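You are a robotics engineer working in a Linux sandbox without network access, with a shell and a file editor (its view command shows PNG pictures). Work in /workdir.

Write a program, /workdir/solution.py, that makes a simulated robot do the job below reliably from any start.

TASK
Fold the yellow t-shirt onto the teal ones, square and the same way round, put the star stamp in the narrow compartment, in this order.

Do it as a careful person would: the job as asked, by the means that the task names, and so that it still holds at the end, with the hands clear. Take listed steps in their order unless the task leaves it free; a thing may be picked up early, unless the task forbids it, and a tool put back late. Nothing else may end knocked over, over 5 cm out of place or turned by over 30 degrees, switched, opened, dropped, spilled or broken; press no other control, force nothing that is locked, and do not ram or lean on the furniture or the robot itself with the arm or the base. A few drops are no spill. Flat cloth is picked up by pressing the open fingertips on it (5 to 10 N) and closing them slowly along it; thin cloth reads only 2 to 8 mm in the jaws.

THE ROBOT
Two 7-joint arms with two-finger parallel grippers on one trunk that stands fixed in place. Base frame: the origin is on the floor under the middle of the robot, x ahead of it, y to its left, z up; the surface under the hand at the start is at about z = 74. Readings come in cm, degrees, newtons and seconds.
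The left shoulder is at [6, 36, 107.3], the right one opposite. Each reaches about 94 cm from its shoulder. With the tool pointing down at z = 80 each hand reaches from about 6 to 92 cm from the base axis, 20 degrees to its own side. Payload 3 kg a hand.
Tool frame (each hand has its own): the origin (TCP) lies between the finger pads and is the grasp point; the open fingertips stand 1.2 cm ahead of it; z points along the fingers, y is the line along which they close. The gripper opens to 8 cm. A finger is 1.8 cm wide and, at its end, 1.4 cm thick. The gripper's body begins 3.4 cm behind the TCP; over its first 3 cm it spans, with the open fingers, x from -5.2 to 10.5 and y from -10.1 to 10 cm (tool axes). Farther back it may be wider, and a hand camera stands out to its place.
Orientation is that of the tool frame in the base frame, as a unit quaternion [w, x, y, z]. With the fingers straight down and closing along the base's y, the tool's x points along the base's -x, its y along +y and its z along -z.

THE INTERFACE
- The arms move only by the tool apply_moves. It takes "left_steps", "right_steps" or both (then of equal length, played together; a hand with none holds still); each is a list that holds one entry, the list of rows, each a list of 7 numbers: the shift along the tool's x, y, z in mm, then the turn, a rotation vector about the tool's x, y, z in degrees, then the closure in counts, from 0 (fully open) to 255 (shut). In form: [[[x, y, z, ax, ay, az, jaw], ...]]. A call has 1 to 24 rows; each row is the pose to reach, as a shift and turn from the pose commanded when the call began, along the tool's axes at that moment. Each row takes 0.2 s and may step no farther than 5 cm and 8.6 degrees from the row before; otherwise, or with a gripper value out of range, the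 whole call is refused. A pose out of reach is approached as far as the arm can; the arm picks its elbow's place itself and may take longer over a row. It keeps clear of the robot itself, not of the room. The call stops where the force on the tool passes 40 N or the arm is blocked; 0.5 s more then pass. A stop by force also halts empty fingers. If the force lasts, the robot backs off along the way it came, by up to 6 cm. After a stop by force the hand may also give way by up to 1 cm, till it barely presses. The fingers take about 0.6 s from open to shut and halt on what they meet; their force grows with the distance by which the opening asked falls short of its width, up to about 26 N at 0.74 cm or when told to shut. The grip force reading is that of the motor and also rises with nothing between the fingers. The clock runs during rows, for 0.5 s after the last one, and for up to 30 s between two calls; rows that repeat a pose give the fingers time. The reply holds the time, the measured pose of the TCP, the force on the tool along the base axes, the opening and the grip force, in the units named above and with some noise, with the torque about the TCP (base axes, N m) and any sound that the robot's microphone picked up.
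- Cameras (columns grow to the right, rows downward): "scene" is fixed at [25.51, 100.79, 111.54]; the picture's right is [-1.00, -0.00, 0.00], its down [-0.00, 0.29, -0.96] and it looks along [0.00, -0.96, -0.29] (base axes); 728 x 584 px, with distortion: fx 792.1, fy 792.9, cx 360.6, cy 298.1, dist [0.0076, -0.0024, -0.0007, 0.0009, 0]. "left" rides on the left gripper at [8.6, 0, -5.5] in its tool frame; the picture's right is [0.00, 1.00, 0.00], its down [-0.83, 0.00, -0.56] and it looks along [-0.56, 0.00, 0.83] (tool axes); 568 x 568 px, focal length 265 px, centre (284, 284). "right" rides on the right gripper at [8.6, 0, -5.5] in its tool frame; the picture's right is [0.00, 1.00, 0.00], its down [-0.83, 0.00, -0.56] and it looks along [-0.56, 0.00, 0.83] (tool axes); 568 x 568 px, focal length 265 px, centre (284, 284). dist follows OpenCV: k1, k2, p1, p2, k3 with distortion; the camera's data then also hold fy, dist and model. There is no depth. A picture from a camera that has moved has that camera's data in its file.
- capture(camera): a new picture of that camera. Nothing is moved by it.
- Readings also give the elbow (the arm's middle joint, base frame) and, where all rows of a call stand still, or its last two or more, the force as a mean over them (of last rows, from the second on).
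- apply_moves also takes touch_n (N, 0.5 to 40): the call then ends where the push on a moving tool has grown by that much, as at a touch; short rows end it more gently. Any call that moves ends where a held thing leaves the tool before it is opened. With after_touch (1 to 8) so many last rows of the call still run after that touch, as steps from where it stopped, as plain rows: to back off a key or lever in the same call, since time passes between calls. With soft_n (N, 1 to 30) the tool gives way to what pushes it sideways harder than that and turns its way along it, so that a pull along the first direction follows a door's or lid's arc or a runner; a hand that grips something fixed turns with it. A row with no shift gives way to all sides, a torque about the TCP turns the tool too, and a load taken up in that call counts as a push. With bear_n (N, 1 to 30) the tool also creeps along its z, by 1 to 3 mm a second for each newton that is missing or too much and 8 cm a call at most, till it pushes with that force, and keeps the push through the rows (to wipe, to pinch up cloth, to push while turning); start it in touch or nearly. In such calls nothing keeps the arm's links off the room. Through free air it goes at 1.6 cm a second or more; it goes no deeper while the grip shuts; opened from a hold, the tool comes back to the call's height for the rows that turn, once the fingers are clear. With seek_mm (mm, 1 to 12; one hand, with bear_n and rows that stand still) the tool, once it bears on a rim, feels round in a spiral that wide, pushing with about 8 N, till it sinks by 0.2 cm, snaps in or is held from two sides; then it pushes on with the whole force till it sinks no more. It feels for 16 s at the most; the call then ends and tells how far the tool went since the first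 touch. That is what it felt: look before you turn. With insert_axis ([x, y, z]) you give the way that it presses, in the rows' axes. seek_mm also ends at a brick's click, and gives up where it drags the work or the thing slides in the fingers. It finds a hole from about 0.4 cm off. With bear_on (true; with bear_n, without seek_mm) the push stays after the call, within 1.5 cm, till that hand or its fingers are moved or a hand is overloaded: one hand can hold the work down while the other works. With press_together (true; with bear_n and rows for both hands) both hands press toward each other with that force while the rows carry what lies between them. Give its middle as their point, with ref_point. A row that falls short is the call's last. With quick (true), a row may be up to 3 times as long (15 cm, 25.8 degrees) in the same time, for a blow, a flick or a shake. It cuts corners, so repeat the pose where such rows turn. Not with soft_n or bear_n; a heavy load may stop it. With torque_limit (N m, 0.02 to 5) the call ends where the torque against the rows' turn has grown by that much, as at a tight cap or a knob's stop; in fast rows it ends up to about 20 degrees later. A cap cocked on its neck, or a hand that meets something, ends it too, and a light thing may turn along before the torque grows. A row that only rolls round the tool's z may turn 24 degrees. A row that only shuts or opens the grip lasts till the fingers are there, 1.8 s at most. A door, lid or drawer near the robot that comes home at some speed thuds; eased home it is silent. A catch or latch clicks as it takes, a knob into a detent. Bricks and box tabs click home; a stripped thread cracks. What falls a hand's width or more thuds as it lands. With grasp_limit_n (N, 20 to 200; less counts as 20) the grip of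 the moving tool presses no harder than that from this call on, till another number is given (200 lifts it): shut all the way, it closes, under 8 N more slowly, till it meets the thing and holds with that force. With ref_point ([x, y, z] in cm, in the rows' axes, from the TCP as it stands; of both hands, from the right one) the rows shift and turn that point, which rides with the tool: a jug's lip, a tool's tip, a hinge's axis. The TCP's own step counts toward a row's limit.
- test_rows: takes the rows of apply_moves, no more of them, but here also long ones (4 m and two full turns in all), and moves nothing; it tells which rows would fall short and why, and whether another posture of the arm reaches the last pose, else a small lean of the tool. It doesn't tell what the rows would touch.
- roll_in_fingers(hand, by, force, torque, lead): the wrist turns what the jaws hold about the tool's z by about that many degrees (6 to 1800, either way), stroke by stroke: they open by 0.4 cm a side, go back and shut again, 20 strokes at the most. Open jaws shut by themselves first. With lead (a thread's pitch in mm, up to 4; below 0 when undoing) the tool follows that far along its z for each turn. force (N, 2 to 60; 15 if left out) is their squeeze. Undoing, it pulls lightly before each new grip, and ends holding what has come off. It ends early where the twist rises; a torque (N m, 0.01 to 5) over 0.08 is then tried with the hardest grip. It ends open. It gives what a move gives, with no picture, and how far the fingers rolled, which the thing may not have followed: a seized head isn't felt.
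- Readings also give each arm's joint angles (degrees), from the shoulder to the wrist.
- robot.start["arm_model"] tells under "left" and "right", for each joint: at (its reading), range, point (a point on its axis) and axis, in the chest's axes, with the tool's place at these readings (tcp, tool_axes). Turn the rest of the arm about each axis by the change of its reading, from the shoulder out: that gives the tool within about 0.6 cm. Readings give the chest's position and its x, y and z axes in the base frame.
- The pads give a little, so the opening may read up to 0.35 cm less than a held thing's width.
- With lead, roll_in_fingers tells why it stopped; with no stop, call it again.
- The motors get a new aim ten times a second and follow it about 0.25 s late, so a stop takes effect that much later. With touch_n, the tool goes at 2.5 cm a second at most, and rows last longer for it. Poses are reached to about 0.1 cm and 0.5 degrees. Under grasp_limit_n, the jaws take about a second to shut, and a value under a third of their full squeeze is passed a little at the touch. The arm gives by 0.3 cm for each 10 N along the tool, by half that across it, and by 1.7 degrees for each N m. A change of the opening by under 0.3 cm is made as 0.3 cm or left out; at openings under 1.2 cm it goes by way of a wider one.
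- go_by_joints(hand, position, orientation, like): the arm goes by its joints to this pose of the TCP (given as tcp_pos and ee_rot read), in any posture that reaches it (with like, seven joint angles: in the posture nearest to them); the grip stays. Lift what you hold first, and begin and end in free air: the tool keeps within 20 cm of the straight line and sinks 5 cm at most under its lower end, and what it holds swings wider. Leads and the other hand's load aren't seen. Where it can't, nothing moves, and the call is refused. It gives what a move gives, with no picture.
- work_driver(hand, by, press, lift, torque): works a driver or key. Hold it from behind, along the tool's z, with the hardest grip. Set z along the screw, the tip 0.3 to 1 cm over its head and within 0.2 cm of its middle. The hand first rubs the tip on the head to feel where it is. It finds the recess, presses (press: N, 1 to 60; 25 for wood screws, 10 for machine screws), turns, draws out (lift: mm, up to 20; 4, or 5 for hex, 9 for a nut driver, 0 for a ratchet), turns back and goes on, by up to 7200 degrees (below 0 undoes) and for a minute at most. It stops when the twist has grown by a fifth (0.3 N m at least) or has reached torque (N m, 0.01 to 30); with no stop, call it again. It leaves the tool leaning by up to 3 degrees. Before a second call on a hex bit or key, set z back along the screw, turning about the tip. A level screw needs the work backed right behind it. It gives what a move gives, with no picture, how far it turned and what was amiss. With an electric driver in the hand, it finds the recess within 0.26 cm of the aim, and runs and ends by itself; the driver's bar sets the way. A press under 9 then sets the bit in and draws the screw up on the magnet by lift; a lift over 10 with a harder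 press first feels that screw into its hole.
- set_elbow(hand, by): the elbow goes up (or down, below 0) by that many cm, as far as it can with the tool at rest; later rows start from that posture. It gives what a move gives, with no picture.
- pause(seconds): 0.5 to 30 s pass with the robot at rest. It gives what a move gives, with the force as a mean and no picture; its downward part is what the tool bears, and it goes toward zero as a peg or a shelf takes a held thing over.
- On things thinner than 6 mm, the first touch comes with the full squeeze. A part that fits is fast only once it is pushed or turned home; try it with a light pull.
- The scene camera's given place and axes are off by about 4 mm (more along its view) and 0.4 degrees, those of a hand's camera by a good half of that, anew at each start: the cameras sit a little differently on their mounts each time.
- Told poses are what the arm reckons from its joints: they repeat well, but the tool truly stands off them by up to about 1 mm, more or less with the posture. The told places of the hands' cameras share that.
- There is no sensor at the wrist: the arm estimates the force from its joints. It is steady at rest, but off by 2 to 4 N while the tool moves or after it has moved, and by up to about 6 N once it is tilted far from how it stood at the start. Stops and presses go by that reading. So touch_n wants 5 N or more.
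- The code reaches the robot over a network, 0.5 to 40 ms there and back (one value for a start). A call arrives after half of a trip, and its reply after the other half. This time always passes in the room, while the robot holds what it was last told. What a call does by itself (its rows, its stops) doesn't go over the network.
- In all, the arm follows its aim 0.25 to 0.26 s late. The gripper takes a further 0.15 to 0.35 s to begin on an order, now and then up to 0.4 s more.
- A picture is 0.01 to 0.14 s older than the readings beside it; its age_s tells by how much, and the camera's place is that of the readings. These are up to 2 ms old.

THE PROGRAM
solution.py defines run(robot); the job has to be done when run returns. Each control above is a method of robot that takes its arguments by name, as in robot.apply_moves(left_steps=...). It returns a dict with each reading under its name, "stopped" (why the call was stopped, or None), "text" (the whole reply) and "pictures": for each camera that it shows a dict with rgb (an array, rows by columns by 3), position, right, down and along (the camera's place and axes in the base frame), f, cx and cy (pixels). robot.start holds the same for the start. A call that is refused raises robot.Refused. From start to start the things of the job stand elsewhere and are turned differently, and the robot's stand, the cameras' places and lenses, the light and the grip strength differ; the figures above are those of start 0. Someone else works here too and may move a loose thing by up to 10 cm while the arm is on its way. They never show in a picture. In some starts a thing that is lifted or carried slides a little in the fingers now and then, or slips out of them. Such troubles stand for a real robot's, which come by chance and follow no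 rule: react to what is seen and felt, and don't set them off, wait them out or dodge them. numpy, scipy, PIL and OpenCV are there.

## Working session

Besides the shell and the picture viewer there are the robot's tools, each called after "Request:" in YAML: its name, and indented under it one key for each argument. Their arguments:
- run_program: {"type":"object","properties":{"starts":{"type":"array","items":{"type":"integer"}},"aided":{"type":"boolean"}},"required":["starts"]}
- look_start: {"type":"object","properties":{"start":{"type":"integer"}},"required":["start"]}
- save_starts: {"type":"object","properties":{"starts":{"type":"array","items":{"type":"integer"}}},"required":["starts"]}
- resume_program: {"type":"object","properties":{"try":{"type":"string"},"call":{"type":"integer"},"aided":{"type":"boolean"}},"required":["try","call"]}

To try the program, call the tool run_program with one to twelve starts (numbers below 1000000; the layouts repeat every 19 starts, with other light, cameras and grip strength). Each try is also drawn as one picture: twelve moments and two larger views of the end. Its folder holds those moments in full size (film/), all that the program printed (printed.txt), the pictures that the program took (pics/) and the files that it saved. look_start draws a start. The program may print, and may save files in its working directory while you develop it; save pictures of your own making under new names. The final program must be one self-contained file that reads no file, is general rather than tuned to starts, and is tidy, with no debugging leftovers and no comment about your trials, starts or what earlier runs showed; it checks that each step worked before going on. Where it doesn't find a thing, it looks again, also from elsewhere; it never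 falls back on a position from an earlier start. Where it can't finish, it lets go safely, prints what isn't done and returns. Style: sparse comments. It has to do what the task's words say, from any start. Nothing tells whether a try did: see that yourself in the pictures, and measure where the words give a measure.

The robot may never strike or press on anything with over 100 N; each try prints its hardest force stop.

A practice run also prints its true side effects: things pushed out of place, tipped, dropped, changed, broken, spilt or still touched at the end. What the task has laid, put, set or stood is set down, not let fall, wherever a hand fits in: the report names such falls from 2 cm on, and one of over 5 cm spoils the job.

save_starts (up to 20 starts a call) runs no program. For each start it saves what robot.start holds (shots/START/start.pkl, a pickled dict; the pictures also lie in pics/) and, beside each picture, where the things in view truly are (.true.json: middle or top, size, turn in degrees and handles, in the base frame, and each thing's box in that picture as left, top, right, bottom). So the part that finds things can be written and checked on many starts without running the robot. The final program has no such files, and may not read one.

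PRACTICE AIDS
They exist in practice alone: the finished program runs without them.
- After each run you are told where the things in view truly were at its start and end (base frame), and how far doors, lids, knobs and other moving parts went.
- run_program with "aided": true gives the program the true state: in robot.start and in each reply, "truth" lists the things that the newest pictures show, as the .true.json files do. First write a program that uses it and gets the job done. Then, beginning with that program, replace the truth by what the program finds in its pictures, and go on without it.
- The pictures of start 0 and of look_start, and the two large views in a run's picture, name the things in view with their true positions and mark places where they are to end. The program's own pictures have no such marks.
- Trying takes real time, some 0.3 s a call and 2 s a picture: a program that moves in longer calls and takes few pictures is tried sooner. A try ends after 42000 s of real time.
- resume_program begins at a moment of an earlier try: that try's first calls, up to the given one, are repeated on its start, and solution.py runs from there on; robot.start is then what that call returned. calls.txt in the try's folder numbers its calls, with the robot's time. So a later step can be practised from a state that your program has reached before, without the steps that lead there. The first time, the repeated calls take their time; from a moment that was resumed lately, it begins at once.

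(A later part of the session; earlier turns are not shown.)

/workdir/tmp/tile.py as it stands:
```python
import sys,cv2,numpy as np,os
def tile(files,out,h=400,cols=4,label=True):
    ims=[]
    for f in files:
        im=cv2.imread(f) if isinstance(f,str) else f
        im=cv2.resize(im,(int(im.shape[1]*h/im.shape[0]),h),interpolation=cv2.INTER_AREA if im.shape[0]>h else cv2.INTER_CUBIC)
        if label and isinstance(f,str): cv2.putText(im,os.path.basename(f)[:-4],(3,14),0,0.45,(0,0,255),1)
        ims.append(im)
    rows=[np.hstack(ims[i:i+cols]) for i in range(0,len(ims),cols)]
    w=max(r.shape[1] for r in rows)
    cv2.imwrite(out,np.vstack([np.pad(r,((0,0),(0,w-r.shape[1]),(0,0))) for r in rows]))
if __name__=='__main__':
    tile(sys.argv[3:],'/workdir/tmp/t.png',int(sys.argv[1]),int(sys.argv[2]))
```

```bash
cd /workdir; cat tmp/sum.py; python3 tmp/sum.py 030
```

```text
import sys,glob,re
for d in sorted(glob.glob(f'/workdir/runs/{sys.argv[1]}*')):
    out=[]; last=''
    for l in open(d+'/log.txt'):
        m=re.match(r'\[(.*)\] t=([\d.]+) c=(\d+) r=(\d+)',l)
        if not m:
            if 'Error' in l: out.append(l.strip())
            continue
        s=m[1]; last=f't={m[2]} r={m[4]}'
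        if s.startswith('=='):
            n={'spread':'S','smooth':'M','fold_left':'L','fold_right':'R','fold_half':'H','turn_round':'T','stack':'K','place_stamp':'P'}.get(s[3:])
            if n: out.append(' '+n+(f'@{m[3]}' if n in 'LH' else ''))
        elif s.startswith('fit'): out.append(re.sub(r'fit err=(\S+) .* area=(\d+).*',r'(\1,\2)',s))
        elif s.startswith('TROUBLE'): out.append('!['+s[8:70].replace('the ','').replace('Trouble ','')+']')
        elif s.startswith('left crease'): out.append(s[16:])
        elif s.startswith('box'): out.append(re.sub(r'box \[.*?\] (\S+) \[ ?\S+ +(\S+) ?\] ends (\S+) (\S+) bulge (\S+).*',lambda m:f'<{float(m[4])-float(m[3]):.1f}x{m[2]} b{m[5]} {float(m[1]):.0f}d>',s))
        elif s.startswith('star '): out.append('*'+s[5:].strip('[] ').split()[-1])
        elif s.startswith('drawn'): out.append('~')
        elif s.startswith('on pile'): out.append('{'+s[13:]+'}')
        elif s.startswith('STOP') or s.startswith('SHORT'): out.append('#'+s[:40]+'#')
    print(d.split('/')[-1][4:],last,re.sub(' +',' ',''.join(out)))
start69 t=1026.1 r=6585  S(2.86,323) S(1.92,508) S(2.09,464) S(0.85,856)![shirt has been moved] S(0.85,857) S(0.53,1089) S(0.37,1459) M L@121#STOP stopped in row 10 (right hand): the#![stopped in row 10 (right hand): force on tool ] L@127(0.36,1459)#STOP stopped in row 2 (left hand): the f#![stopped in row 2 (left hand): force on tool pa] L@138(0.36,1459)#STOP stopped in row 2 (left hand): the f#![stopped in row 2 (left hand): force on tool pa] L@148(0.37,1458)#STOP stopped in row 2 (left hand): the f#![stopped in row 2 (left hand): force on tool pa] S(0.37,1461) M L@161#STOP stopped in row 2 (left hand): the f#![stopped in row 2 (left hand): force on tool pa] L@168(0.37,1460)#STOP stopped in row 2 (left hand): the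 f#![stopped in row 2 (left hand): force on tool pa] L@178(0.37,1461)#STOP stopped in row 2 (left hand): the f#![stopped in row 2 (left hand): force on tool pa] L@188(0.36,1460)#STOP stopped in row 2 (left hand): the f#![stopped in row 2 (left hand): force on tool pa] S(0.36,1461) M L@201#STOP stopped in row 2 (left hand): the f#![stopped in row 2 (left hand): force on tool pa] L@208(0.36,1461)![pinch caught no cloth] L@221(0.36,1416)#STOP stopped in row 2 (left hand): the f#![stopped in row 2 (left hand): force on tool pa] L@231(0.36,1415)![pinch caught no cloth] S(0.45,1379) S(0.64,1407) M#STOP stopped in row 2 (left hand): the f#![stopped in row 2 (left hand): force on tool pa] M(0.63,1404)~ L@279(0.41,1452)#STOP stopped in row 2 (left hand): the f#![stopped in row 2 (left hand): force on tool pa] L@289(0.41,1455)#STOP stopped in row 2 (left hand): the f#![stopped in row 2 (left hand): force on tool pa] L@299(0.41,1455)#STOP stopped in row 2 (left hand): the f#![stopped in row 2 (left hand): force on tool pa] L@309(0.41,1454)#STOP stopped in row 2 (left hand): the f#![stopped in row 2 (left hand): force on tool pa] S(0.41,1453) M#STOP stopped in row 2 (left hand): the f#![stopped in row 2 (left hand): force on tool pa] M(0.41,1454)#STOP stopped in row 2 (left hand): the f#![stopped in row 2 (left hand): force on tool pa] M(0.41,1453)#STOP stopped in row 2 (left hand): the f#![stopped in row 2 (left hand): force on tool pa] M(0.40,1456)#STOP stopped in row 2 (left hand): the f#![stopped in row 2 (left hand): force on tool pa] S(0.41,1456) M~ L@371(0.41,1457) R(1.47,730)![Spoilt left side is not folded well] S(1.46,736) S(0.90,828)#STOP stopped in row 17 (left hand): the #![stopped in row 17 (left hand): force on tool p] S(0.66,884)#STOP stopped in row 2 (right hand): the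 #![stopped in row 2 (right hand): force on tool p] S(1.55,715)#STOP stopped in row 2 (right hand): the #![stopped in row 2 (right hand): force on tool p] S(1.51,722)#STOP stopped in row 17 (left hand): the #![stopped in row 17 (left hand): force on tool p] S(2.18,394)#STOP stopped in row 2 (right hand): the #![stopped in row 2 (right hand): force on tool p] S(2.17,394)![pinch caught no cloth]
start70 t=807.2 r=6557  S(2.90,322) S(0.58,942) S(0.47,1087) S(0.38,1341) S(0.44,1411) M~ L@85(0.56,1387) R(0.30,1095)[ 0.2 -0. ] H@109<43.7x17.8 b1.0/0.6 2d> T<22.3x17.9 b0.8/0.5 -176d>*-0.1 T<22.5x17.7 b0.7/0.4 -2d>*-0.1 K![Spoilt front of shirt is not on top] S(2.53,388) S(2.05,585) S(0.40,985) S(0.40,1120) S(0.46,1423) S(0.63,909)#STOP stopped in row 7 (right hand): the # S(0.46,1051) S(0.23,1446) M L@299 R(0.26,1092)[-0.6 -0.1] H@320<44.1x16.7 b0.8/0.9 -2d>
start71 t=466.0 r=3553  S(2.91,325) S(0.49,995) S(0.50,1117) S(0.84,1344) S(0.31,1410) M~ L@84(0.84,1287) R(0.89,1066)[0.3 1.4] H@109<43.1x18.9 b1.6/0.6 -13d> H@119<43.7x18.6 b1.3/0.7 2d>![pinch caught no cloth] H@135<43.0x19.1 b1.6/0.6 1d> T<21.4x19.2 b0.8/0.6 179d>*0.2 T<21.5x19. b0.8/0.6 -3d>*0.2 K<21.4x18.9 b0.7/0.5 -3d>*0.2 K<22.7x19.8 b1.5/0.4 -4d>*0.4{[-1.2 -0.3 1.1 0.3] teal 0.0} P P
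start72 t=974.7 r=6557  S(2.87,321) S(0.41,1077) S(0.41,1081) S(0.64,1354) M~ L@71(0.44,1361)![Spoilt shirt does not lie flat] S(0.44,1362) S(0.73,1400) M~ L@102(0.79,1339) R(0.31,1058)[ 1.5 -2.9]![Spoilt left side is not folded well] S(0.32,1054) S(0.62,999) S(0.40,1079) S(0.79,1350) M~ L@183(0.48,1412) R(0.25,1071)[-0.2 -0.7] H@207<44.0x16.5 b0.9/0.9 -4d> T<22.1x17. b0.7/1.0 179d>*0.6 T<22.4x16.9 b0.6/0.4 -6d>*0.4 K<22.5x16.9 b0.6/0.4 -6d>*0.4 K<31.8x17.8 b2.1/1.4 35d>![Spoilt shirt is not folded square] S(2.04,584)#SHORT ['right'] [array([63.,30.,90.])] r##STOP the right arm fell short#![right arm fell short] S(2.08,574)#SHORT ['right'] [array([66.,21.,90.])] r##STOP the right arm fell short#![right arm fell short] S#SHORT ['left'] [array([60.,46.,96.])] ##STOP the left arm fell short#![left arm fell short] S(2.08,574)#SHORT ['right'] [array([52., 8.,85.])] r##STOP the right arm fell short#![right arm fell short] S#SHORT ['left'] [array([60.,46.,96.])] ##STOP the left arm fell short#![left arm fell short] S(2.07,574)#SHORT ['right'] [array([67.,18.,90.])] r##STOP the right arm fell short#![right arm fell short] S(2.08,574)![hanging tip was missed] S(2.78,278) S(1.27,776) S(0.46,1369) M~
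start73 t=797.3 r=2117  S(2.86,336) S(0.59,955) S(0.50,1100) S(0.70,1388) M~ L@72(0.34,1463)#STOP stopped in row 11 (left hand): the #![stopped in row 11 (left hand): force on tool p] L@82(0.33,1458)#STOP stopped in row 12 (left hand): the #![stopped in row 12 (left hand): arm was blocked (ha] L@91(0.34,1462)#STOP stopped in row 11 (left hand): the #![stopped in row 11 (left hand): arm was blocked (ha] L@100(0.34,1460)#STOP stopped in row 12 (right hand): the#![stopped in row 12 (right hand): force on tool ] S(0.33,1461) M L@112#SHORT ['left','right'] [array([72., 3.,8##STOP the left arm fell short#![left arm fell short]#STOP stopped in row 1 (right hand): the # L@118(0.34,1462)#STOP stopped in row 12 (left hand): the #![stopped in row 12 (left hand): arm was blocked (ha] L@127(0.34,1461)#SHORT ['left','right'] [array([72., 3.,8##STOP the left arm fell short#![left arm fell short]#STOP stopped in row 1 (left hand): the f# L@136(0.34,1461)#STOP stopped in row 12 (left hand): the #![stopped in row 12 (left hand): arm was blocked (ha] S(0.33,1462) M L@148#STOP stopped in row 12 (left hand): the #![stopped in row 12 (left hand): arm was blocked (ha] L@154(0.33,1461)#SHORT ['left','right'] [array([72., 3.,8##STOP the left arm fell short#![left arm fell short]#STOP stopped in row 1 (left hand): the f# L@163(0.34,1463)#STOP stopped in row 12 (left hand): the #![stopped in row 12 (left hand): force on tool p] L@173(0.34,1464)#STOP stopped in row 11 (left hand): the #![stopped in row 11 (left hand): arm was blocked (ha] S(0.34,1463) M L@188#STOP stopped in row 12 (right hand): the#![stopped in row 12 (right hand): force on tool ] L@195(0.33,1461)#STOP stopped in row 12 (right hand): the#![stopped in row 12 (right hand): force on tool ] L@204(0.33,1459)#SHORT ['left','right'] [array([72.,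 3.,8##STOP the left arm fell short#![left arm fell short]#STOP stopped in row 1 (left hand): the f# L@213(0.34,1461)#SHORT ['left','right'] [array([72., 3.,8##STOP the left arm fell short#![left arm fell short]#STOP stopped in row 1 (left hand): the f# S(0.33,1461) M L@225#SHORT ['left','right'] [array([72., 3.,8##STOP the left arm fell short#![left arm fell short]#STOP stopped in row 1 (right hand): the # L@231(0.33,1458)#STOP stopped in row 12 (right hand): the#![stopped in row 12 (right hand): force on tool ] L@240(0.34,1462)#STOP stopped in row 11 (left hand): the #![stopped in row 11 (left hand): arm was blocked (ha] L@249(0.33,1459)#SHORT ['left','right'] [array([72., 3.,8##STOP the left arm fell short#![left arm fell short]#STOP stopped in row 1 (left hand): the f# S(0.35,1466) M L@261#STOP stopped in row 12 (right hand): the#![stopped in row 12 (right hand): force on tool ] L@266(0.34,1463)#SHORT ['left','right'] [array([72., 3.,8##STOP the left arm fell short#![left arm fell short]#STOP stopped in row 1 (right hand): the # L@275(0.34,1462)#STOP stopped in row 12 (left hand): the #![stopped in row 12 (left hand): arm was blocked (ha] L@284(0.34,1464)#SHORT ['left','right'] [array([72., 3.,8##STOP the left arm fell short#![left arm fell short]#STOP stopped in row 1 (left hand): the f# S(0.33,1463) M L@297#STOP stopped in row 12 (left hand): the #![stopped in row 12 (left hand): arm was blocked (ha] L@303(0.32,1456)#STOP stopped in row 11 (left hand): the #![stopped in row 11 (left hand): arm was blocked (ha] L@312(0.34,1463)#STOP stopped in row 12 (right hand): the#![stopped in row 12 (right hand): force on tool ] L@323(0.34,1465)#STOP stopped in row 11 (left hand): the #![stopped in row 11 (left hand): arm was blocked (ha] S(0.34,1462) M L@338#STOP stopped in row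 12 (left hand): the #![stopped in row 12 (left hand): force on tool p] L@345(0.33,1463)#STOP stopped in row 12 (right hand): the#![stopped in row 12 (right hand): force on tool ] L@356(0.33,1461)#SHORT ['left','right'] [array([72., 3.,8##STOP the left arm fell short#![left arm fell short]#STOP stopped in row 1 (right hand): the # L@365(0.34,1465)#STOP stopped in row 12 (right hand): the#![stopped in row 12 (right hand): force on tool ] S(0.34,1461) M L@379#STOP stopped in row 11 (left hand): the #![stopped in row 11 (left hand): arm was blocked (ha] L@385(0.34,1461)#SHORT ['left','right'] [array([72., 3.,8##STOP the left arm fell short#![left arm fell short]#STOP stopped in row 1 (right hand): the # L@394(0.33,1459)#STOP stopped in row 12 (right hand): the#![stopped in row 12 (right hand): force on tool ] L@403(0.34,1462)#STOP stopped in row 12 (right hand): the#![stopped in row 12 (right hand): force on tool ] S(0.34,1461) M L@415#STOP stopped in row 11 (left hand): the #![stopped in row 11 (left hand): arm was blocked (ha]
start74 t=823.7 r=6544  S(2.77,320) S(0.72,831) S(0.66,842) S(1.61,907) S(0.57,915) S(0.66,991) S(0.39,1071) S(0.43,1371) M~ L@157(0.47,1380)![Spoilt shirt does not lie flat] S(0.46,1381) S(0.75,1346) M~ L@189(0.80,1327) R(0.73,1053)[0.6 0.3] H@213<43.6x17. b1.1/0.4 -8d> H@224<43.9x17.5 b0.9/0.3 1d> T<20.6x17.5 b1.4/1.6 180d>![Spoilt shirt is not folded square] S(2.56,353) S(2.45,438) S(0.35,1091) S(0.42,1064)
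start75 t=374.9 r=3038  S(2.85,318) S(0.59,1055) S(0.43,1054) S(0.26,1467) M L@62 R(0.26,1143)[-0.1 0.1] H@83<44.3x18.6 b0.8/0.8 -2d> T<22.5x19. b1.3/0.6 178d>*0.6 T<22.7x18.8 b1.3/0.3 3d>*0.4 K<22.6x18.8 b1.3/0.3 3d>*0.3 K<22.1x19.7 b0.7/0.2 -3d>*0.7{[-0.2 -1.1 0.7 0.3] teal 0.0} P P
start76 t=386.5 r=2964  S(2.91,324) S(0.51,946) S(0.48,1110) S(0.33,1376) M~ L@72(0.64,1344) R(0.61,1048)[ 0.6 -1. ] H@96<44.0x17.2 b1.4/0.4 -8d> T<20.9x18.2 b0.6/0.3 172d>*-0. T<21.4x17.9 b0.7/0.3 1d>*-0.2 K<21.5x17.8 b0.8/0.3 1d>*-0.2 K<21.4x18. b1.0/0.4 0d>*0.5{[-0.1 -1.8 0. 0.1] teal 0.0} P P
start77 t=365.6 r=2880  S(2.90,322) S(0.48,989) S(0.41,1094) S(0.32,1452) M L@63 R(0.26,1092)[-0.6 -0.8] H@84<44.4x17.2 b0.8/0.6 1d> T<21.7x17.5 b0.7/0.6 -178d>*-0.2 T<21.9x17.6 b0.8/0.4 3d>*-0.3 K<22.1x17.5 b0.8/0.4 3d>*-0.3 K<22.0x17.7 b0.5/0.4 -19d>*0.{[-0.8 0.3 -0.7 1.1] teal 0.0} P P
start78 t=908.5 r=6584  S(2.88,314) S(0.49,970)![pinch caught no cloth] S(0.58,958) S(0.46,1105) S(0.46,1397) M~ L@85(0.28,1434) R(0.28,1110)[-0.2 0.3] H@109<44.1x17. b1.0/0.9 -1d> H@119<44.1x17. b0.8/0.7 9d>#STOP stopped in row 4 (right hand): the #![stopped in row 4 (right hand): held thing left the] H@133<43.5x17.4 b1.1/0.7 13d>#SHORT ['left','right'] [array([ 34.,-21.##STOP the left arm fell short#![left arm fell short] H@151<27.2x15.1 b1.8/2.1 -13d>![Spoilt shirt is not folded square] S(2.77,313) S(0.86,812) S(0.87,995) S(0.33,1070) S(0.49,1349) S(0.65,1385) M~ L@261(0.88,1331) R(0.43,1077)[0.1 0.1] H@285<43.1x17.3 b0.9/0.5 -3d> H@296<43.4x17.3 b0.9/0.5 10d>#SHORT ['left','right'] [array([ 34.,-21.##STOP the left arm fell short#![left arm fell short] H@316<24.1x13.1 b1.2/2.0 -22d>![Spoilt shirt is not folded square] S(2.79,277) S(0.81,824)
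start79 t=397.9 r=3024  S(2.89,326) S(0.49,997) S(0.48,1108) S(0.37,1449) M~ L@71(0.31,1469) R(0.28,1153)[0.9 0.6] H@95<44.7x18. b1.1/0.7 -2d> T<22.4x19.3 b1.1/0.2 179d>*0.3 T<22.3x19. b1.0/0.2 0d>*0.2 K<22.3x18.9 b0.9/0.2 1d>*0.2 K<22.6x18.9 b1.3/0.3 -0d>*0.6{[-0.6 0.1 0.2 0.3] teal 0.0} P P
start80 t=895.6 r=6547  S(2.82,331) S(0.51,971) S(0.44,1115) S(0.43,1418) M~ L@72(0.26,1481) R(0.23,1106)[-0.4 0. ] H@96<44.1x16.9 b0.8/1.0 -2d> H@106<44.8x17. b0.9/0.9 8d>#SHORT ['left','right'] [array([ 36.,-18.##STOP the left arm fell short#![left arm fell short] H@126<27.3x16.9 b1.5/2.2 29d>![Spoilt shirt is not folded square] S(2.62,371) S(0.49,839) S(0.40,1038) S(1.41,692) S(0.64,1027) S(0.69,920) S(0.59,1079) S(0.39,1444) M~ L@290(0.30,1451) R(0.27,1106)[-0.9 0.8] H@314<43.9x16.9 b1.0/0.8 -2d> H@324<44.8x16.5 b0.9/1.0 10d>#SHORT ['left','right'] [array([ 36.,-18.##STOP the left arm fell short#![left arm fell short] H@342<25.4x15.7 b2.3/1.3 29d>![Spoilt shirt is not folded square] S(2.72,326)
```

```bash
cd /workdir && cat tmp/lg.sh; cat tmp/vs.py; grep -n -v "own=" runs/030_start69/log.txt | sed -n 1,4p | cut -c1-250; awk '/== smooth/{f=1} f' runs/030_start69/log.txt | head -24 | cut -c1-330; sed -n 120,128p runs/030_start69/calls.txt | cut -c1-300
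```

```text
#!/bin/bash
# lg.sh RUN [pattern] : compact logs
for d in /workdir/runs/$1*; do echo "== $(basename $d)"; grep -v "own=" $d/log.txt | grep -E "${2:-.}" | sed -E 's/ j=\[.*//; s/ r=[0-9]+//; s/array//g; s/ +/ /g' | cut -c1-${3:-170}; done
import sys,glob,cv2,numpy as np; sys.path.insert(0,'/workdir/tmp')
from tile import tile
# vs.py H COLS spec...   spec = RUN_START[:a-b]
H,C=int(sys.argv[1]),int(sys.argv[2]); ims=[]
for spec in sys.argv[3:]:
    name,_,rng=spec.partition(':'); run,st=name.split('_')
    fs=sorted(glob.glob(f'/workdir/runs/{run}_start{st}/v*.png'))
    if rng:
        keep=[]
        for part in rng.split(','):
            a,_,b=part.partition('-'); keep+=list(range(int(a),int(b or a)+1))
        fs=[f for f in fs if int(f.split('/')[-1][1:3]) in keep]
    for f in fs:
        im=cv2.resize(cv2.imread(f)[20:340,20:340],(H,H),interpolation=cv2.INTER_AREA); cv2.putText(im,st+' '+f.split('/')[-1][1:-4],(2,12),0,0.4,(0,0,200),1); ims.append(im)
tile(ims,'/workdir/tmp/t.png',H,C)
1:[== find_pile] t=0.0 c=0 r=0
2:[pile [59.82 26.59] -3.2 [21.18 17.87] ends -10.85 11.47 top 77.37] t=4.6 c=5 r=5
3:[== find_table] t=4.6 c=5 r=5
4:[limits 34.8 -64.6 tray 14.6 lane -12.4] t=8.1 c=8 r=9
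[== smooth] t=294.0 c=121 r=2597
[slack [array([-0.59250264, 1.15773447]),array([-0.39229979,-0.54521901])]] t=294.0 c=121 r=2597
[== fold_left] t=294.0 c=121 r=2597
[STOP stopped in row 10 (right hand): the force on the tool passed its limit at 40 N (the readings are from after th] t=297.9 c=122 r=2601
[TROUBLE Trouble stopped in row 10 (right hand): the force on the tool passed its limit at 40 N (the readings are from after the stop) (hand on the other arm); the commanded pose is now the measured one] t=297.9 c=122 r=2601 L=[68.5,16.6,86.9] 4.02 R=[62.8,4.7,90.8] 4.0 j=[-25,47,50,43][27,38,10,37]
     own=[[37.8,-26.8,75.2],[37.8,2.0,75.5],[70.9,11.8,74.7],[70.2,-34.8,75.4]] neck=[79.5,-10.5,74.2] open=0.97 top=76.7
[upright left [-25.6,45.5,50.2,100.2,-41.6,55.5,42.7] -> [-12.8,37.4,33.9,101.6,-26.1,49.6,34.2]] t=302.7 c=127 r=2605
[== fold_left] t=302.7 c=127 r=2605
[upright left [-43.8,10.2,33.8,125.5,-7.7,46.0,-5.4] -> [-5.0,8.5,-5.6,125.6,1.5,45.6,-11.9]] t=309.7 c=130 r=2611
[fit err=0.36 v=[37.0,-11.9,1.8,104.8,19.3] area=1459 over=0.6] t=309.7 c=131 r=2611 L=[60.2,46.0,95.9] 8.0 R=[58.4,-12.3,120.8] 7.96 j=[-5,8,-6,-12][15,10,9,24]
     own=[[37.8,-26.8,75.2],[37.8,2.0,75.5],[70.9,11.8,74.7],[70.2,-34.8,75.4]] neck=[79.5,-10.5,74.2] open=0.97 top=76.7
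   (hover mismatch 0.0)
[STOP stopped in row 2 (left hand): the force on the tool passed its limit at 65 N (the readings are from after the ] t=314.3 c=134 r=2625
[TROUBLE Trouble stopped in row 2 (left hand): the force on the tool passed its limit at 65 N (the readings are from after the stop); the commanded pose is now the measured one] t=314.3 c=134 r=2625 L=[69.9,11.2,76.8] 3.5 R=[37.4,1.5,76.7] 3.56 j=[19,49,2,25][35,27,12,59]
     own=[[37.8,-26.8,75.2],[37.7,2.1,75.4],[70.8,11.8,74.6],[70.2,-34.8,75.4]] neck=[79.5,-10.5,74.2] open=0.97 top=76.7
[== fold_left] t=320.0 c=138 r=2671
[fit err=0.36 v=[37.0,-11.9,1.7,104.6,19.4] area=1459 over=0.5] t=325.8 c=141 r=2678 L=[60.0,46.0,96.0] 8.0 R=[58.5,-11.4,121.1] 7.96 j=[-5,8,-6,-11][15,10,10,25]
     own=[[37.8,-26.8,75.2],[37.7,2.1,75.4],[70.9,11.8,74.6],[70.2,-34.8,75.4]] neck=[79.5,-10.5,74.2] open=0.97 top=76.7
   (hover mismatch 0.1)
[STOP stopped in row 2 (left hand): the force on the tool passed its limit at 70 N (the readings are from after the ] t=330.9 c=144 r=2688
[TROUBLE Trouble stopped in row 2 (left hand): the force on the tool passed its limit at 70 N (the readings are from after the stop); the commanded pose is now the measured one] t=330.9 c=144 r=2688 L=[69.7,11.2,76.8] 3.5 R=[37.3,1.6,76.8] 3.56 j=[19,48,3,24][35,27,13,61]
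     own=[[37.8,-26.8,75.2],[37.5,2.1,75.3],[70.9,11.8,74.6],[70.2,-34.8,75.4]] neck=[79.5,-10.5,74.2] open=0.97 top=76.7
[== fold_left] t=336.6 c=148 r=2714
[fit err=0.37 v=[37.0,-11.9,1.8,104.5,19.3] area=1458 over=0.4] t=341.9 c=151 r=2719 L=[60.1,46.0,96.0] 8.0 R=[58.6,-11.5,121.1] 7.96 j=[-5,8,-6,-11][14,11,11,25]
120 294.0 s go_by_joints
121 294.0 s capture
122 297.9 s apply_moves
123 299.0 s apply_moves
124 299.7 s apply_moves
125 300.8 s apply_moves
126 301.5 s apply_moves
127 302.7 s set_elbow
128 304.8 s apply_moves
```

```bash
cd /workdir && grep -n -v "own=" runs/030_start73/log.txt | sed -n 1,4p | cut -c1-250; awk '/== fold_left/{f=1} f' runs/030_start73/log.txt | head -14 | cut -c1-330; ls runs/030_start69 runs/030_start73 | head -60
```

```text
1:[== find_pile] t=0.0 c=0 r=0
2:[pile [62.67 18.62] 7.6 [20.76 17.47] ends -10.59 11.25 top 77.78] t=6.3 c=5 r=6
3:[== find_table] t=6.3 c=5 r=6
4:[limits 39.599999999999994 -69.6 tray 5.2 lane -21.8] t=11.0 c=8 r=10
[== fold_left] t=172.7 c=72 r=1487
[fit err=0.34 v=[41.2,-21.9,3.6,33.0,21.3] area=1463 over=0.7] t=179.8 c=75 r=1494 L=[60.0,45.9,96.0] 7.99 R=[59.0,-21.8,121.5] 7.99 j=[6,9,-17,-13][2,2,13,14]
     own=[[42.8,-37.0,75.7],[42.6,-6.7,75.9],[72.7,3.0,74.1],[76.3,-42.5,74.9]] neck=[83.8,-19.1,74.4] open=0.96 top=76.2
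[STOP stopped in row 11 (left hand): the force on the tool passed its limit at 49 N (the readings are from after the] t=184.9 c=76 r=1498
[TROUBLE Trouble stopped in row 11 (left hand): the force on the tool passed its limit at 49 N (the readings are from after the stop) (hand on the other arm); the commanded pose is now the measured one] t=184.9 c=76 r=1498 L=[71.9,7.9,84.8] 4.91 R=[66.3,-3.3,87.5] 3.51 j=[-7,54,39,46][-6,44,40,47]
     own=[[42.8,-37.0,75.7],[42.6,-6.7,75.9],[72.7,3.0,74.1],[76.3,-42.5,74.9]] neck=[83.8,-19.1,74.4] open=0.96 top=76.2
[upright left [-7.3,50.2,40.3,83.7,-34.6,59.6,44.9] -> [12.2,42.7,13.5,85.0,-10.7,54.3,32.9]] t=191.0 c=81 r=1504
[upright right [-5.3,43.7,39.7,95.6,-33.1,50.6,46.3] -> [6.1,38.7,25.5,96.5,-19.8,47.0,38.9]] t=192.2 c=82 r=1505
[== fold_left] t=192.2 c=82 r=1505
[fit err=0.33 v=[41.2,-21.9,3.5,32.6,21.2] area=1458 over=0.8] t=197.2 c=85 r=1511 L=[60.0,45.9,96.0] 7.94 R=[59.2,-20.8,121.6] 7.99 j=[-17,8,7,-9][-11,2,27,16]
     own=[[42.8,-37.0,75.7],[42.6,-6.7,75.9],[72.7,3.0,74.1],[76.3,-42.5,74.9]] neck=[83.8,-19.1,74.4] open=0.96 top=76.2
[STOP stopped in row 12 (left hand): the arm was blocked (hand on the other arm); the commanded pose is now the meas] t=201.9 c=86 r=1516
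[TROUBLE Trouble stopped in row 12 (left hand): the arm was blocked (hand on the other arm); the commanded pose is now the measured one] t=201.9 c=86 r=1516 L=[72.1,7.4,85.4] 3.54 R=[65.9,-4.0,87.9] 3.54 j=[-17,65,60,53][6,38,26,38]
     own=[[42.8,-37.0,75.7],[42.6,-6.7,75.9],[72.7,3.0,74.1],[76.3,-42.5,74.9]] neck=[83.8,-19.1,74.4] open=0.96 top=76.2
runs/030_start69:
calls.txt
film
film.png
log.txt
pics
printed.txt
solution.py
v01_heap.pkl
v01_heap.png
v02_heap.pkl
v02_heap.png
v03_heap.pkl
v03_heap.png
v04_pair.pkl
v04_pair.png
v05_pair.pkl
v05_pair.png
v06_pair.pkl
v06_pair.png
v07_side.pkl
v07_side.png
v08_side.pkl
v08_side.png
v09_side.pkl
v09_side.png
v10_side.pkl
v10_side.png
v11_side.pkl
v11_side.png
v12_side.pkl
v12_side.png
v13_side.pkl
v13_side.png
v14_side.pkl
v14_side.png
v15_side.pkl
v15_side.png
v16_side.pkl
v16_side.png
v17_side.pkl
v17_side.png
v18_side.pkl
v18_side.png
v19_pair.pkl
v19_pair.png
v20_smooth.pkl
v20_smooth.png
v21_smooth.pkl
v21_smooth.png
v22_side.pkl
v22_side.png
v23_side.pkl
v23_side.png
v24_side.pkl
v24_side.png
v25_side.pkl
v25_side.png
v26_smooth.pkl
v26_smooth.png
```

```bash
cd /workdir && for s in 78 80; do grep -v "own=" runs/030_start$s/log.txt | awk '/== fold_half/{f=1} /== spread/{f=0} f' | head -42 | sed -E 's/ r=[0-9]+//; s/array//g; s/ +/ /g' | grep -v "touch\|hover\|upright" | cut -c1-520; grep limits runs/030_start$s/log.txt; done
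```

```text
[== fold_half] t=260.8 c=109
[box [ 54.7 -21.8] -0.8 [42.6 17. ] ends -21.8 22.3 bulge 1.0/0.9 dent 1.8] t=266.6 c=112 L=[60.1,46.0,96.0] 7.99 R=[61.0,-22.8,111.3] 7.99 j=[-8,8,-2,-11][1,12,12,14]
[pinched] t=276.4 c=117 L=[35.9,-21.7,75.6] 0.82 R=[61.0,-22.8,111.3] 7.99 j=[42,48,22,-11][1,12,12,14]
[== fold_half] t=281.0 c=119
[box [ 53.3 -24. ] 9.2 [42.6 17. ] ends -22.0 22.1 bulge 0.8/0.7 dent 1.6] t=287.0 c=122 L=[60.1,45.8,96.0] 7.75 R=[61.0,-21.7,111.3] 7.99 j=[-3,8,-7,-12][2,13,13,15]
[left [ 71.8 -14.3 75.4] yaw -66 tilt [ 7. -16.]] t=287.0 c=122
[right [ 74.3 -27.4 75.4] yaw 99 tilt [-2. -0.]] t=287.0 c=122
[pinched] t=299.1 c=128 L=[70.3,-15.3,75.8] 0.3 R=[72.4,-27.6,75.6] 0.82 j=[29,72,14,-30][-8,50,16,-81]
[STOP stopped in row 4 (right hand): the held thing left the tool; the commanded pose is now the measured one] t=300.6 c=129
[TROUBLE Trouble stopped in row 4 (right hand): the held thing left the tool; the commanded pose is now the measured one] t=300.6 c=129 L=[66.8,-15.8,83.3] 0.3 R=[69.0,-28.2,83.5] 0.0 j=[34,63,11,-24][-17,37,24,-87]
[== fold_half] t=306.3 c=133
[box [ 53.3 -23.8] 12.8 [41.4 17.4] ends -21.8 21.7 bulge 1.1/0.7 dent 1.6] t=313.5 c=136 L=[60.0,46.0,96.0] 7.99 R=[60.3,-24.0,111.1] 7.99 j=[-1,8,-9,-12][-4,12,17,13]
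[left [ 70.8 -12.8 75.4] yaw -77 tilt [ 3. -12.]] t=313.5 c=136
[right [ 74. -26.2 75.4] yaw 103 tilt [-2. -0.]] t=313.5 c=136
[pinched] t=325.6 c=142 L=[69.1,-13.4,75.7] 0.46 R=[72.2,-26.6,75.6] 0.4 j=[29,70,13,-40][-10,51,20,-80]
[arc] t=328.9 c=143 L=[51.4,-17.4,89.6] 0.4 R=[54.4,-30.8,89.8] 0.36 j=[37,36,14,-24][-34,9,39,-99]
[SHORT ['left','right'] [([ 34.,-21., 77.]),([ 37.,-35., 77.])] left hand out of reach,approached as far as the arm can: row 3 (row 3: the arm would meet the other arm; short by 2.2 cm and 0.0 degrees)] t=330.8 c=144
[STOP the left arm fell short] t=330.8 c=144
[TROUBLE Trouble the left arm fell short] t=330.8 c=144 L=[45.5,-18.7,89.3] 0.4 R=[46.6,-32.4,88.6] 0.36 j=[40,32,15,-19][-35,-3,40,-112]
[== fold_half] t=348.4 c=151
[box [ 55.8 -27.6] -13.0 [23.6 15.1] ends -13.6 13.6 bulge 1.8/2.1 dent 4.0] t=350.9 c=153 L=[59.8,46.0,95.9] 7.99 R=[60.2,-23.8,111.3] 7.99 j=[1,8,-12,-12][-16,13,30,16]
[TROUBLE Spoilt the shirt is not folded square] t=350.9 c=153 L=[59.8,46.0,95.9] 7.99 R=[60.2,-23.8,111.3] 7.99 j=[1,8,-12,-12][-16,13,30,16]
[== fold_half] t=690.8 c=285
[box [ 57. -21.9] -2.9 [41.9 17.3] ends -21.3 21.8 bulge 0.9/0.5 dent 1.0] t=700.0 c=289 L=[60.5,45.8,95.8] 7.99 R=[61.3,-24.4,111.6] 7.95 j=[-4,9,-6,-11][-2,11,14,12]
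[pinched] t=709.8 c=294 L=[38.6,-21.1,75.5] 0.26 R=[61.2,-24.4,111.6] 7.95 j=[42,49,20,-18][-2,11,14,12]
[== fold_half] t=714.0 c=296
[box [ 53.1 -24.5] 10.4 [42.3 17.3] ends -21.4 22.0 bulge 0.9/0.5 dent 1.0] t=721.2 c=301 L=[60.4,45.7,95.8] 7.95 R=[58.2,-24.5,119.2] 7.95 j=[-1,9,-9,-12][-1,6,14,12]
[left [ 71. -14.2 75.4] yaw -80 tilt [ 3. -18.]] t=721.2 c=301
[right [ 74.1 -27.6 75.4] yaw 100 tilt [-2. -0.]] t=721.2 c=301
[limits 24.599999999999994 -74.20000000000002 tray -1.8 lane -28.8] t=9.4 c=8 r=9
[== fold_half] t=217.3 c=96
[box [ 59.2 -18.2] -2.4 [42.8 16.9] ends -21.9 22.2 bulge 0.8/1.0 dent 1.4] t=222.9 c=99 L=[60.1,45.9,96.0] 8.0 R=[61.8,-18.9,112.0] 8.0 j=[-26,9,16,-8][11,11,5,16]
[pinched] t=232.5 c=104 L=[40.5,-17.6,75.5] 0.53 R=[61.8,-18.9,112.0] 8.0 j=[28,50,30,-12][11,11,5,16]
[== fold_half] t=236.2 c=106
[box [ 56.3 -20.3] 8.4 [43.1 17. ] ends -22.4 22.4 bulge 0.9/0.9 dent 1.0] t=243.3 c=111 L=[60.2,45.8,96.2] 8.0 R=[58.8,-20.3,119.9] 8.0 j=[-19,9,9,-9][11,6,5,16]
[left [ 75.1 -10.8 75.4] yaw -52 tilt [ 12. -15.]] t=243.3 c=111
[right [ 77. -24. 75.4] yaw 98 tilt [-2. -0.]] t=243.3 c=111
[pinched] t=256.1 c=117 L=[74.0,-12.3,75.8] 0.25 R=[75.2,-24.3,75.6] 0.35 j=[24,75,19,-12][1,54,10,-82]
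[arc] t=259.4 c=118 L=[54.9,-15.2,90.0] 0.25 R=[56.9,-27.0,90.0] 0.32 j=[27,39,23,2][-15,11,23,-92]
[SHORT ['left','right'] [([ 36.,-18., 77.]),([ 39.,-30., 77.])] left hand out of reach,approached as far as the arm can: row 4 (row 4: the arm would meet the other arm; short by 1.2 cm and 0.0 degrees)] t=262.9 c=119
[STOP the left arm fell short] t=262.9 c=119
[TROUBLE Trouble the left arm fell short] t=262.9 c=119 L=[45.3,-16.5,88.6] 0.25 R=[46.2,-28.6,87.9] 0.32 j=[30,32,24,10][-87,27,88,-62]
[== fold_half] t=281.6 c=126
[box [ 58.1 -16.6] 29.3 [24.6 16.9] ends -13.5 13.8 bulge 1.5/2.2 dent 4.6] t=288.5 c=129 L=[60.0,46.0,96.2] 8.0 R=[61.1,-20.3,111.5] 8.0 j=[-11,8,1,-10][9,12,6,15]
[TROUBLE Spoilt the shirt is not folded square] t=288.5 c=129 L=[60.0,46.0,96.2] 8.0 R=[61.1,-20.3,111.5] 8.0 j=[-11,8,1,-10][9,12,6,15]
[== fold_half] t=764.1 c=314
[box [ 58.1 -17.6] -1.5 [42.3 16.9] ends -21.8 22.1 bulge 1.0/0.8 dent 1.5] t=769.7 c=317 L=[60.0,46.0,96.0] 7.98 R=[61.5,-19.3,111.8] 8.0 j=[-27,9,17,-8][12,11,4,16]
[pinched] t=779.2 c=322 L=[39.7,-17.2,75.6] 0.67 R=[61.5,-19.2,111.8] 8.0 j=[29,48,30,-10][12,12,4,16]
[== fold_half] t=783.9 c=324
[box [ 56.1 -20.1] 9.9 [42.9 16.5] ends -22.4 22.4 bulge 0.9/1.0 dent 1.3] t=789.7 c=327 L=[60.3,45.8,95.9] 8.0 R=[61.5,-17.6,111.8] 8.0 j=[-16,9,6,-10][13,12,5,17]
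[left [ 74.6 -10.2 75.4] yaw -65 tilt [ 8. -16.]] t=789.7 c=327
[right [ 77.4 -22.9 75.4] yaw 100 tilt [-2. -0.]] t=789.7 c=327
[pinched] t=802.0 c=333 L=[73.2,-11.2,75.8] 0.28 R=[75.6,-23.2,75.6] 0.28 j=[21,73,22,-29][1,55,12,-82]
[arc] t=805.2 c=334 L=[54.6,-14.5,90.0] 0.28 R=[56.9,-26.5,90.4] 0.25 j=[26,38,23,-11][-16,11,25,-93]
[SHORT ['left','right'] [([ 36.,-18., 77.]),([ 38.,-30., 77.])] left hand out of reach,approached as far as the arm can: row 4 (row 4: the arm would meet the other arm; short by 1.0 cm and 0.0 degrees)] t=806.6 c=335
[STOP the left arm fell short] t=806.6 c=335
[TROUBLE Trouble the left arm fell short] t=806.6 c=335 L=[44.9,-16.2,88.4] 0.28 R=[45.9,-28.4,88.3] 0.25 j=[30,32,24,-3][-16,-3,27,-103]
[== fold_half] t=822.6 c=342
[box [ 60.8 -21.9] 28.6 [22.1 15.7] ends -13.3 12.1 bulge 2.3/1.3 dent 3.0] t=825.3 c=344 L=[60.1,46.0,95.9] 7.96 R=[61.2,-19.8,111.5] 8.0 j=[-10,8,0,-11][6,12,10,16]
[TROUBLE Spoilt the shirt is not folded square] t=825.3 c=344 L=[60.1,46.0,95.9] 7.96 R=[61.2,-19.8,111.5] 8.0 j=[-10,8,0,-11][6,12,10,16]
[limits 34.8 -69.20000000000002 tray 3.0 lane -24.0] t=9.1 c=8 r=9
```

```bash
cd /workdir && python3 tmp/vs.py 300 5 030_69:6-8,25-27 030_73:4-7
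```

```text
(no output)
```

View /workdir/tmp/t.png

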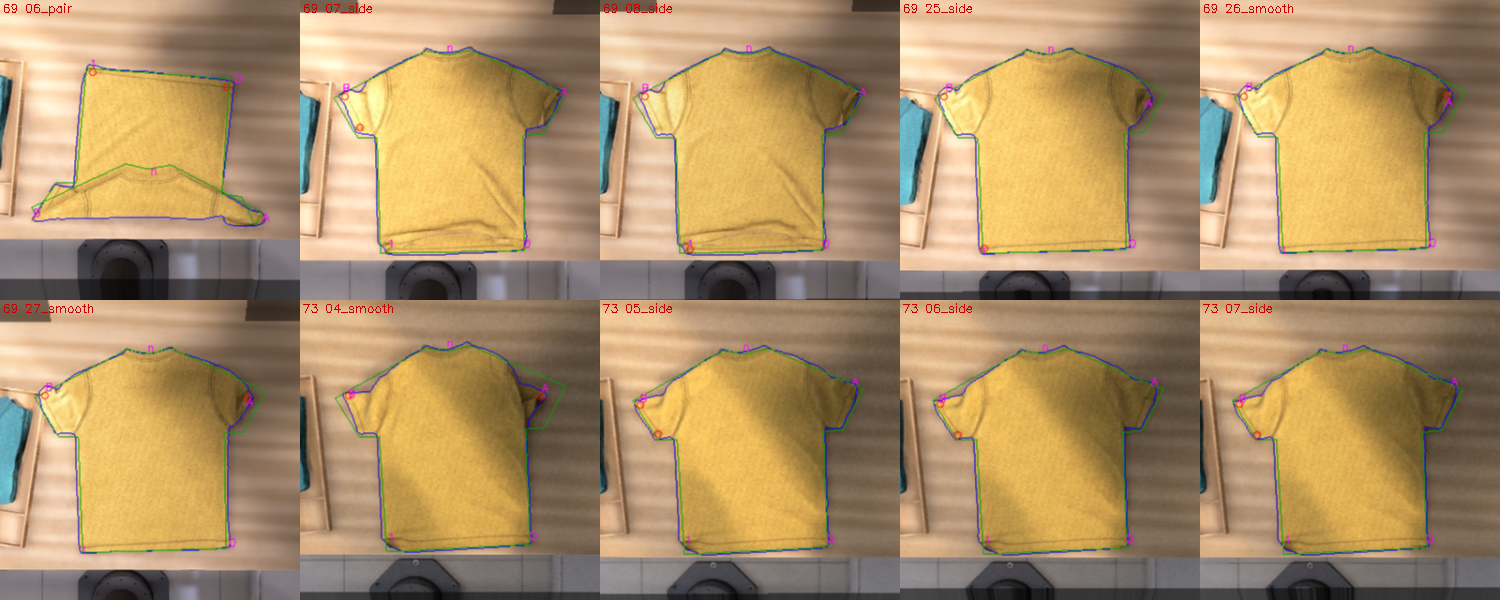

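```bash
cd /workdir && grep -l test_rows tmp/*.py | head; for s in 70 72; do grep -A1 -v "own=" runs/030_start$s/log.txt | awk '/== stack/{f=1} /== spread/{f=0} f' | head -36 | sed -E 's/ r=[0-9]+//; s/array//g; s/ +/ /g; s/ j=.*//' | grep -v "hover\|upright" | cut -c1-200; done; ls runs/030_start70 runs/030_start72 runs/030_start74| grep png | tr '\n' ' '
```

```text
[== stack] t=325.6 c=137
[pile [57.39 20.73] -3.3 [20.53 17.26] ends -10.48 11.09 top 77.72] t=332.9 c=142
[TROUBLE Spoilt the front of the shirt is not on top] t=338.8 c=145 L=[60.2,45.8,95.9] 8.0 R=[55.9,-14.3,104.1] 8.0
 own=[[57.0,-13.2,74.8],[56.6,-16.0,75.4],[52.0,-11.6,77.0],[51.4,-9.5,74.8]] neck=[60.7,-14.6,74.2] open=0.26 top=77.8
[== stack] t=567.7 c=234
[pile [53.72 22.04] 15.0 [20.78 17.53] ends -10.63 11.25 top 77.55] t=575.6 c=240
[box [ 47.6 -14.3] -5.8 [21.4 16.9] ends -11.2 11.3 bulge 0.6/0.4 dent 1.5] t=580.3 c=243 L=[60.0,46.0,95.9] 8.01 R=[53.9,-14.4,104.1] 7.98
 own=[[54.2,-13.0,74.4],[55.5,-15.2,74.9],[46.8,-14.6,75.5],[42.0,-17.6,74.9]] neck=[59.0,-15.2,74.2] open=0.25 top=78.5
[star [-1.2 0.4]] t=580.3 c=243
[left [56.3 -8.5 75.4] yaw -96 tilt [-7. 1.]] t=580.3 c=243
[right [ 56.7 -22. 75.4] yaw 84 tilt [-7. 1.]] t=580.3 c=243
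[touch left z=75.97 f=4.2] t=589.2 c=247
[touch right z=75.73 f=2.2] t=592.3 c=248
[pinched] t=594.9 c=249 L=[54.4,-8.4,76.0] 0.18 R=[54.8,-21.8,75.8] 0.44
 own=[[53.6,-13.2,74.5],[55.3,-15.1,74.9],[46.8,-14.6,75.6],[42.2,-17.8,74.9]] neck=[56.5,-15.2,75.2] open=0.22 top=78.5
[carry] t=598.0 c=250 L=[46.2,-7.6,103.0] 0.18 R=[44.7,-20.8,102.9] 0.42
 own=[[53.8,-13.2,74.4],[55.4,-15.1,74.9],[49.8,-14.7,92.3],[51.0,-8.0,85.4]] neck=[47.5,-14.8,101.4] open=0.16 top=104.0
[carry] t=601.7 c=251 L=[39.6,25.1,102.7] 0.18 R=[43.0,12.2,102.7] 0.42
 own=[[47.4,5.3,74.4],[46.3,2.2,74.7],[45.7,20.0,92.1],[45.8,22.8,85.9]] neck=[43.4,18.9,101.2] open=0.21 top=103.8
[pile not seen] t=601.7 c=253
[carry] t=605.8 c=254 L=[59.0,30.3,80.8] 0.18 R=[62.3,17.7,80.8] 0.42
 own=[[47.5,5.6,74.4],[46.0,2.4,74.4],[51.7,22.8,78.7],[45.7,24.9,78.7]] neck=[61.6,23.7,78.8] open=0.35 top=82.7
[== stack] t=626.4 c=262
[box [49.3 17.2] 34.6 [28.8 17.8] ends -15.3 16.5 bulge 2.1/1.4 dent 6.2] t=629.1 c=264 L=[60.1,22.1,108.5] 8.01 R=[59.8,-46.0,96.1] 7.98
 own=[[47.5,5.7,74.4],[46.0,2.4,74.4],[51.8,22.8,78.8],[45.7,25.0,78.8]] neck=[61.6,23.8,78.8] open=0.36 top=82.1
[TROUBLE Spoilt the shirt is not folded square] t=629.1 c=264 L=[60.1,22.1,108.5] 8.01 R=[59.8,-46.0,96.1] 7.98
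 own=[[47.5,5.7,74.4],[46.0,2.4,74.4],[51.8,22.8,78.8],[45.7,25.0,78.8]] neck=[61.6,23.8,78.8] open=0.36 top=82.1
film.png v01_heap.png v02_pair.png v03_pair.png v04_pair.png v05_smooth.png v06_side.png v07_side.png v08_box.png v09_box.png v10_box.png v11_bad.png v12_heap.png v13_heap.png v14_pair.png v15_pair.png v16_heap.png v17_pair.png v18_pair.png v19_side.png v20_side.png v21_box.png film.png v01_heap.png v02_pair.png v03_pair.png v04_smooth.png v05_pair.png v06_smooth.png v07_side.png v08_bad.png v09_heap.png v10_pair.png v11_pair.png v12_smooth.png v13_side.png v14_side.png v15_box.png v16_box.png v17_box.png v18_box.png v19_box.png v20_heap.png v21_heap.png v22_heap.png v23_heap.png v24_heap.png v25_heap.png v26_pair.png v27_smooth.png film.png v01_heap.png v02_heap.png v03_pair.png v04_heap.png v05_heap.png v06_pair.png v07_pair.png v08_smooth.png v09_pair.png v10_smooth.png v11_side.png v12_side.png v13_box.png v14_box.png v15_box.png v16_heap.png v17_heap.png v18_pair.png v19_pair.png 
```

```bash
cd /workdir && python3 tmp/vs.py 250 6 030_70:6-11 030_72:4-8,18 030_74:8-12,15
```

```text
(no output)
```

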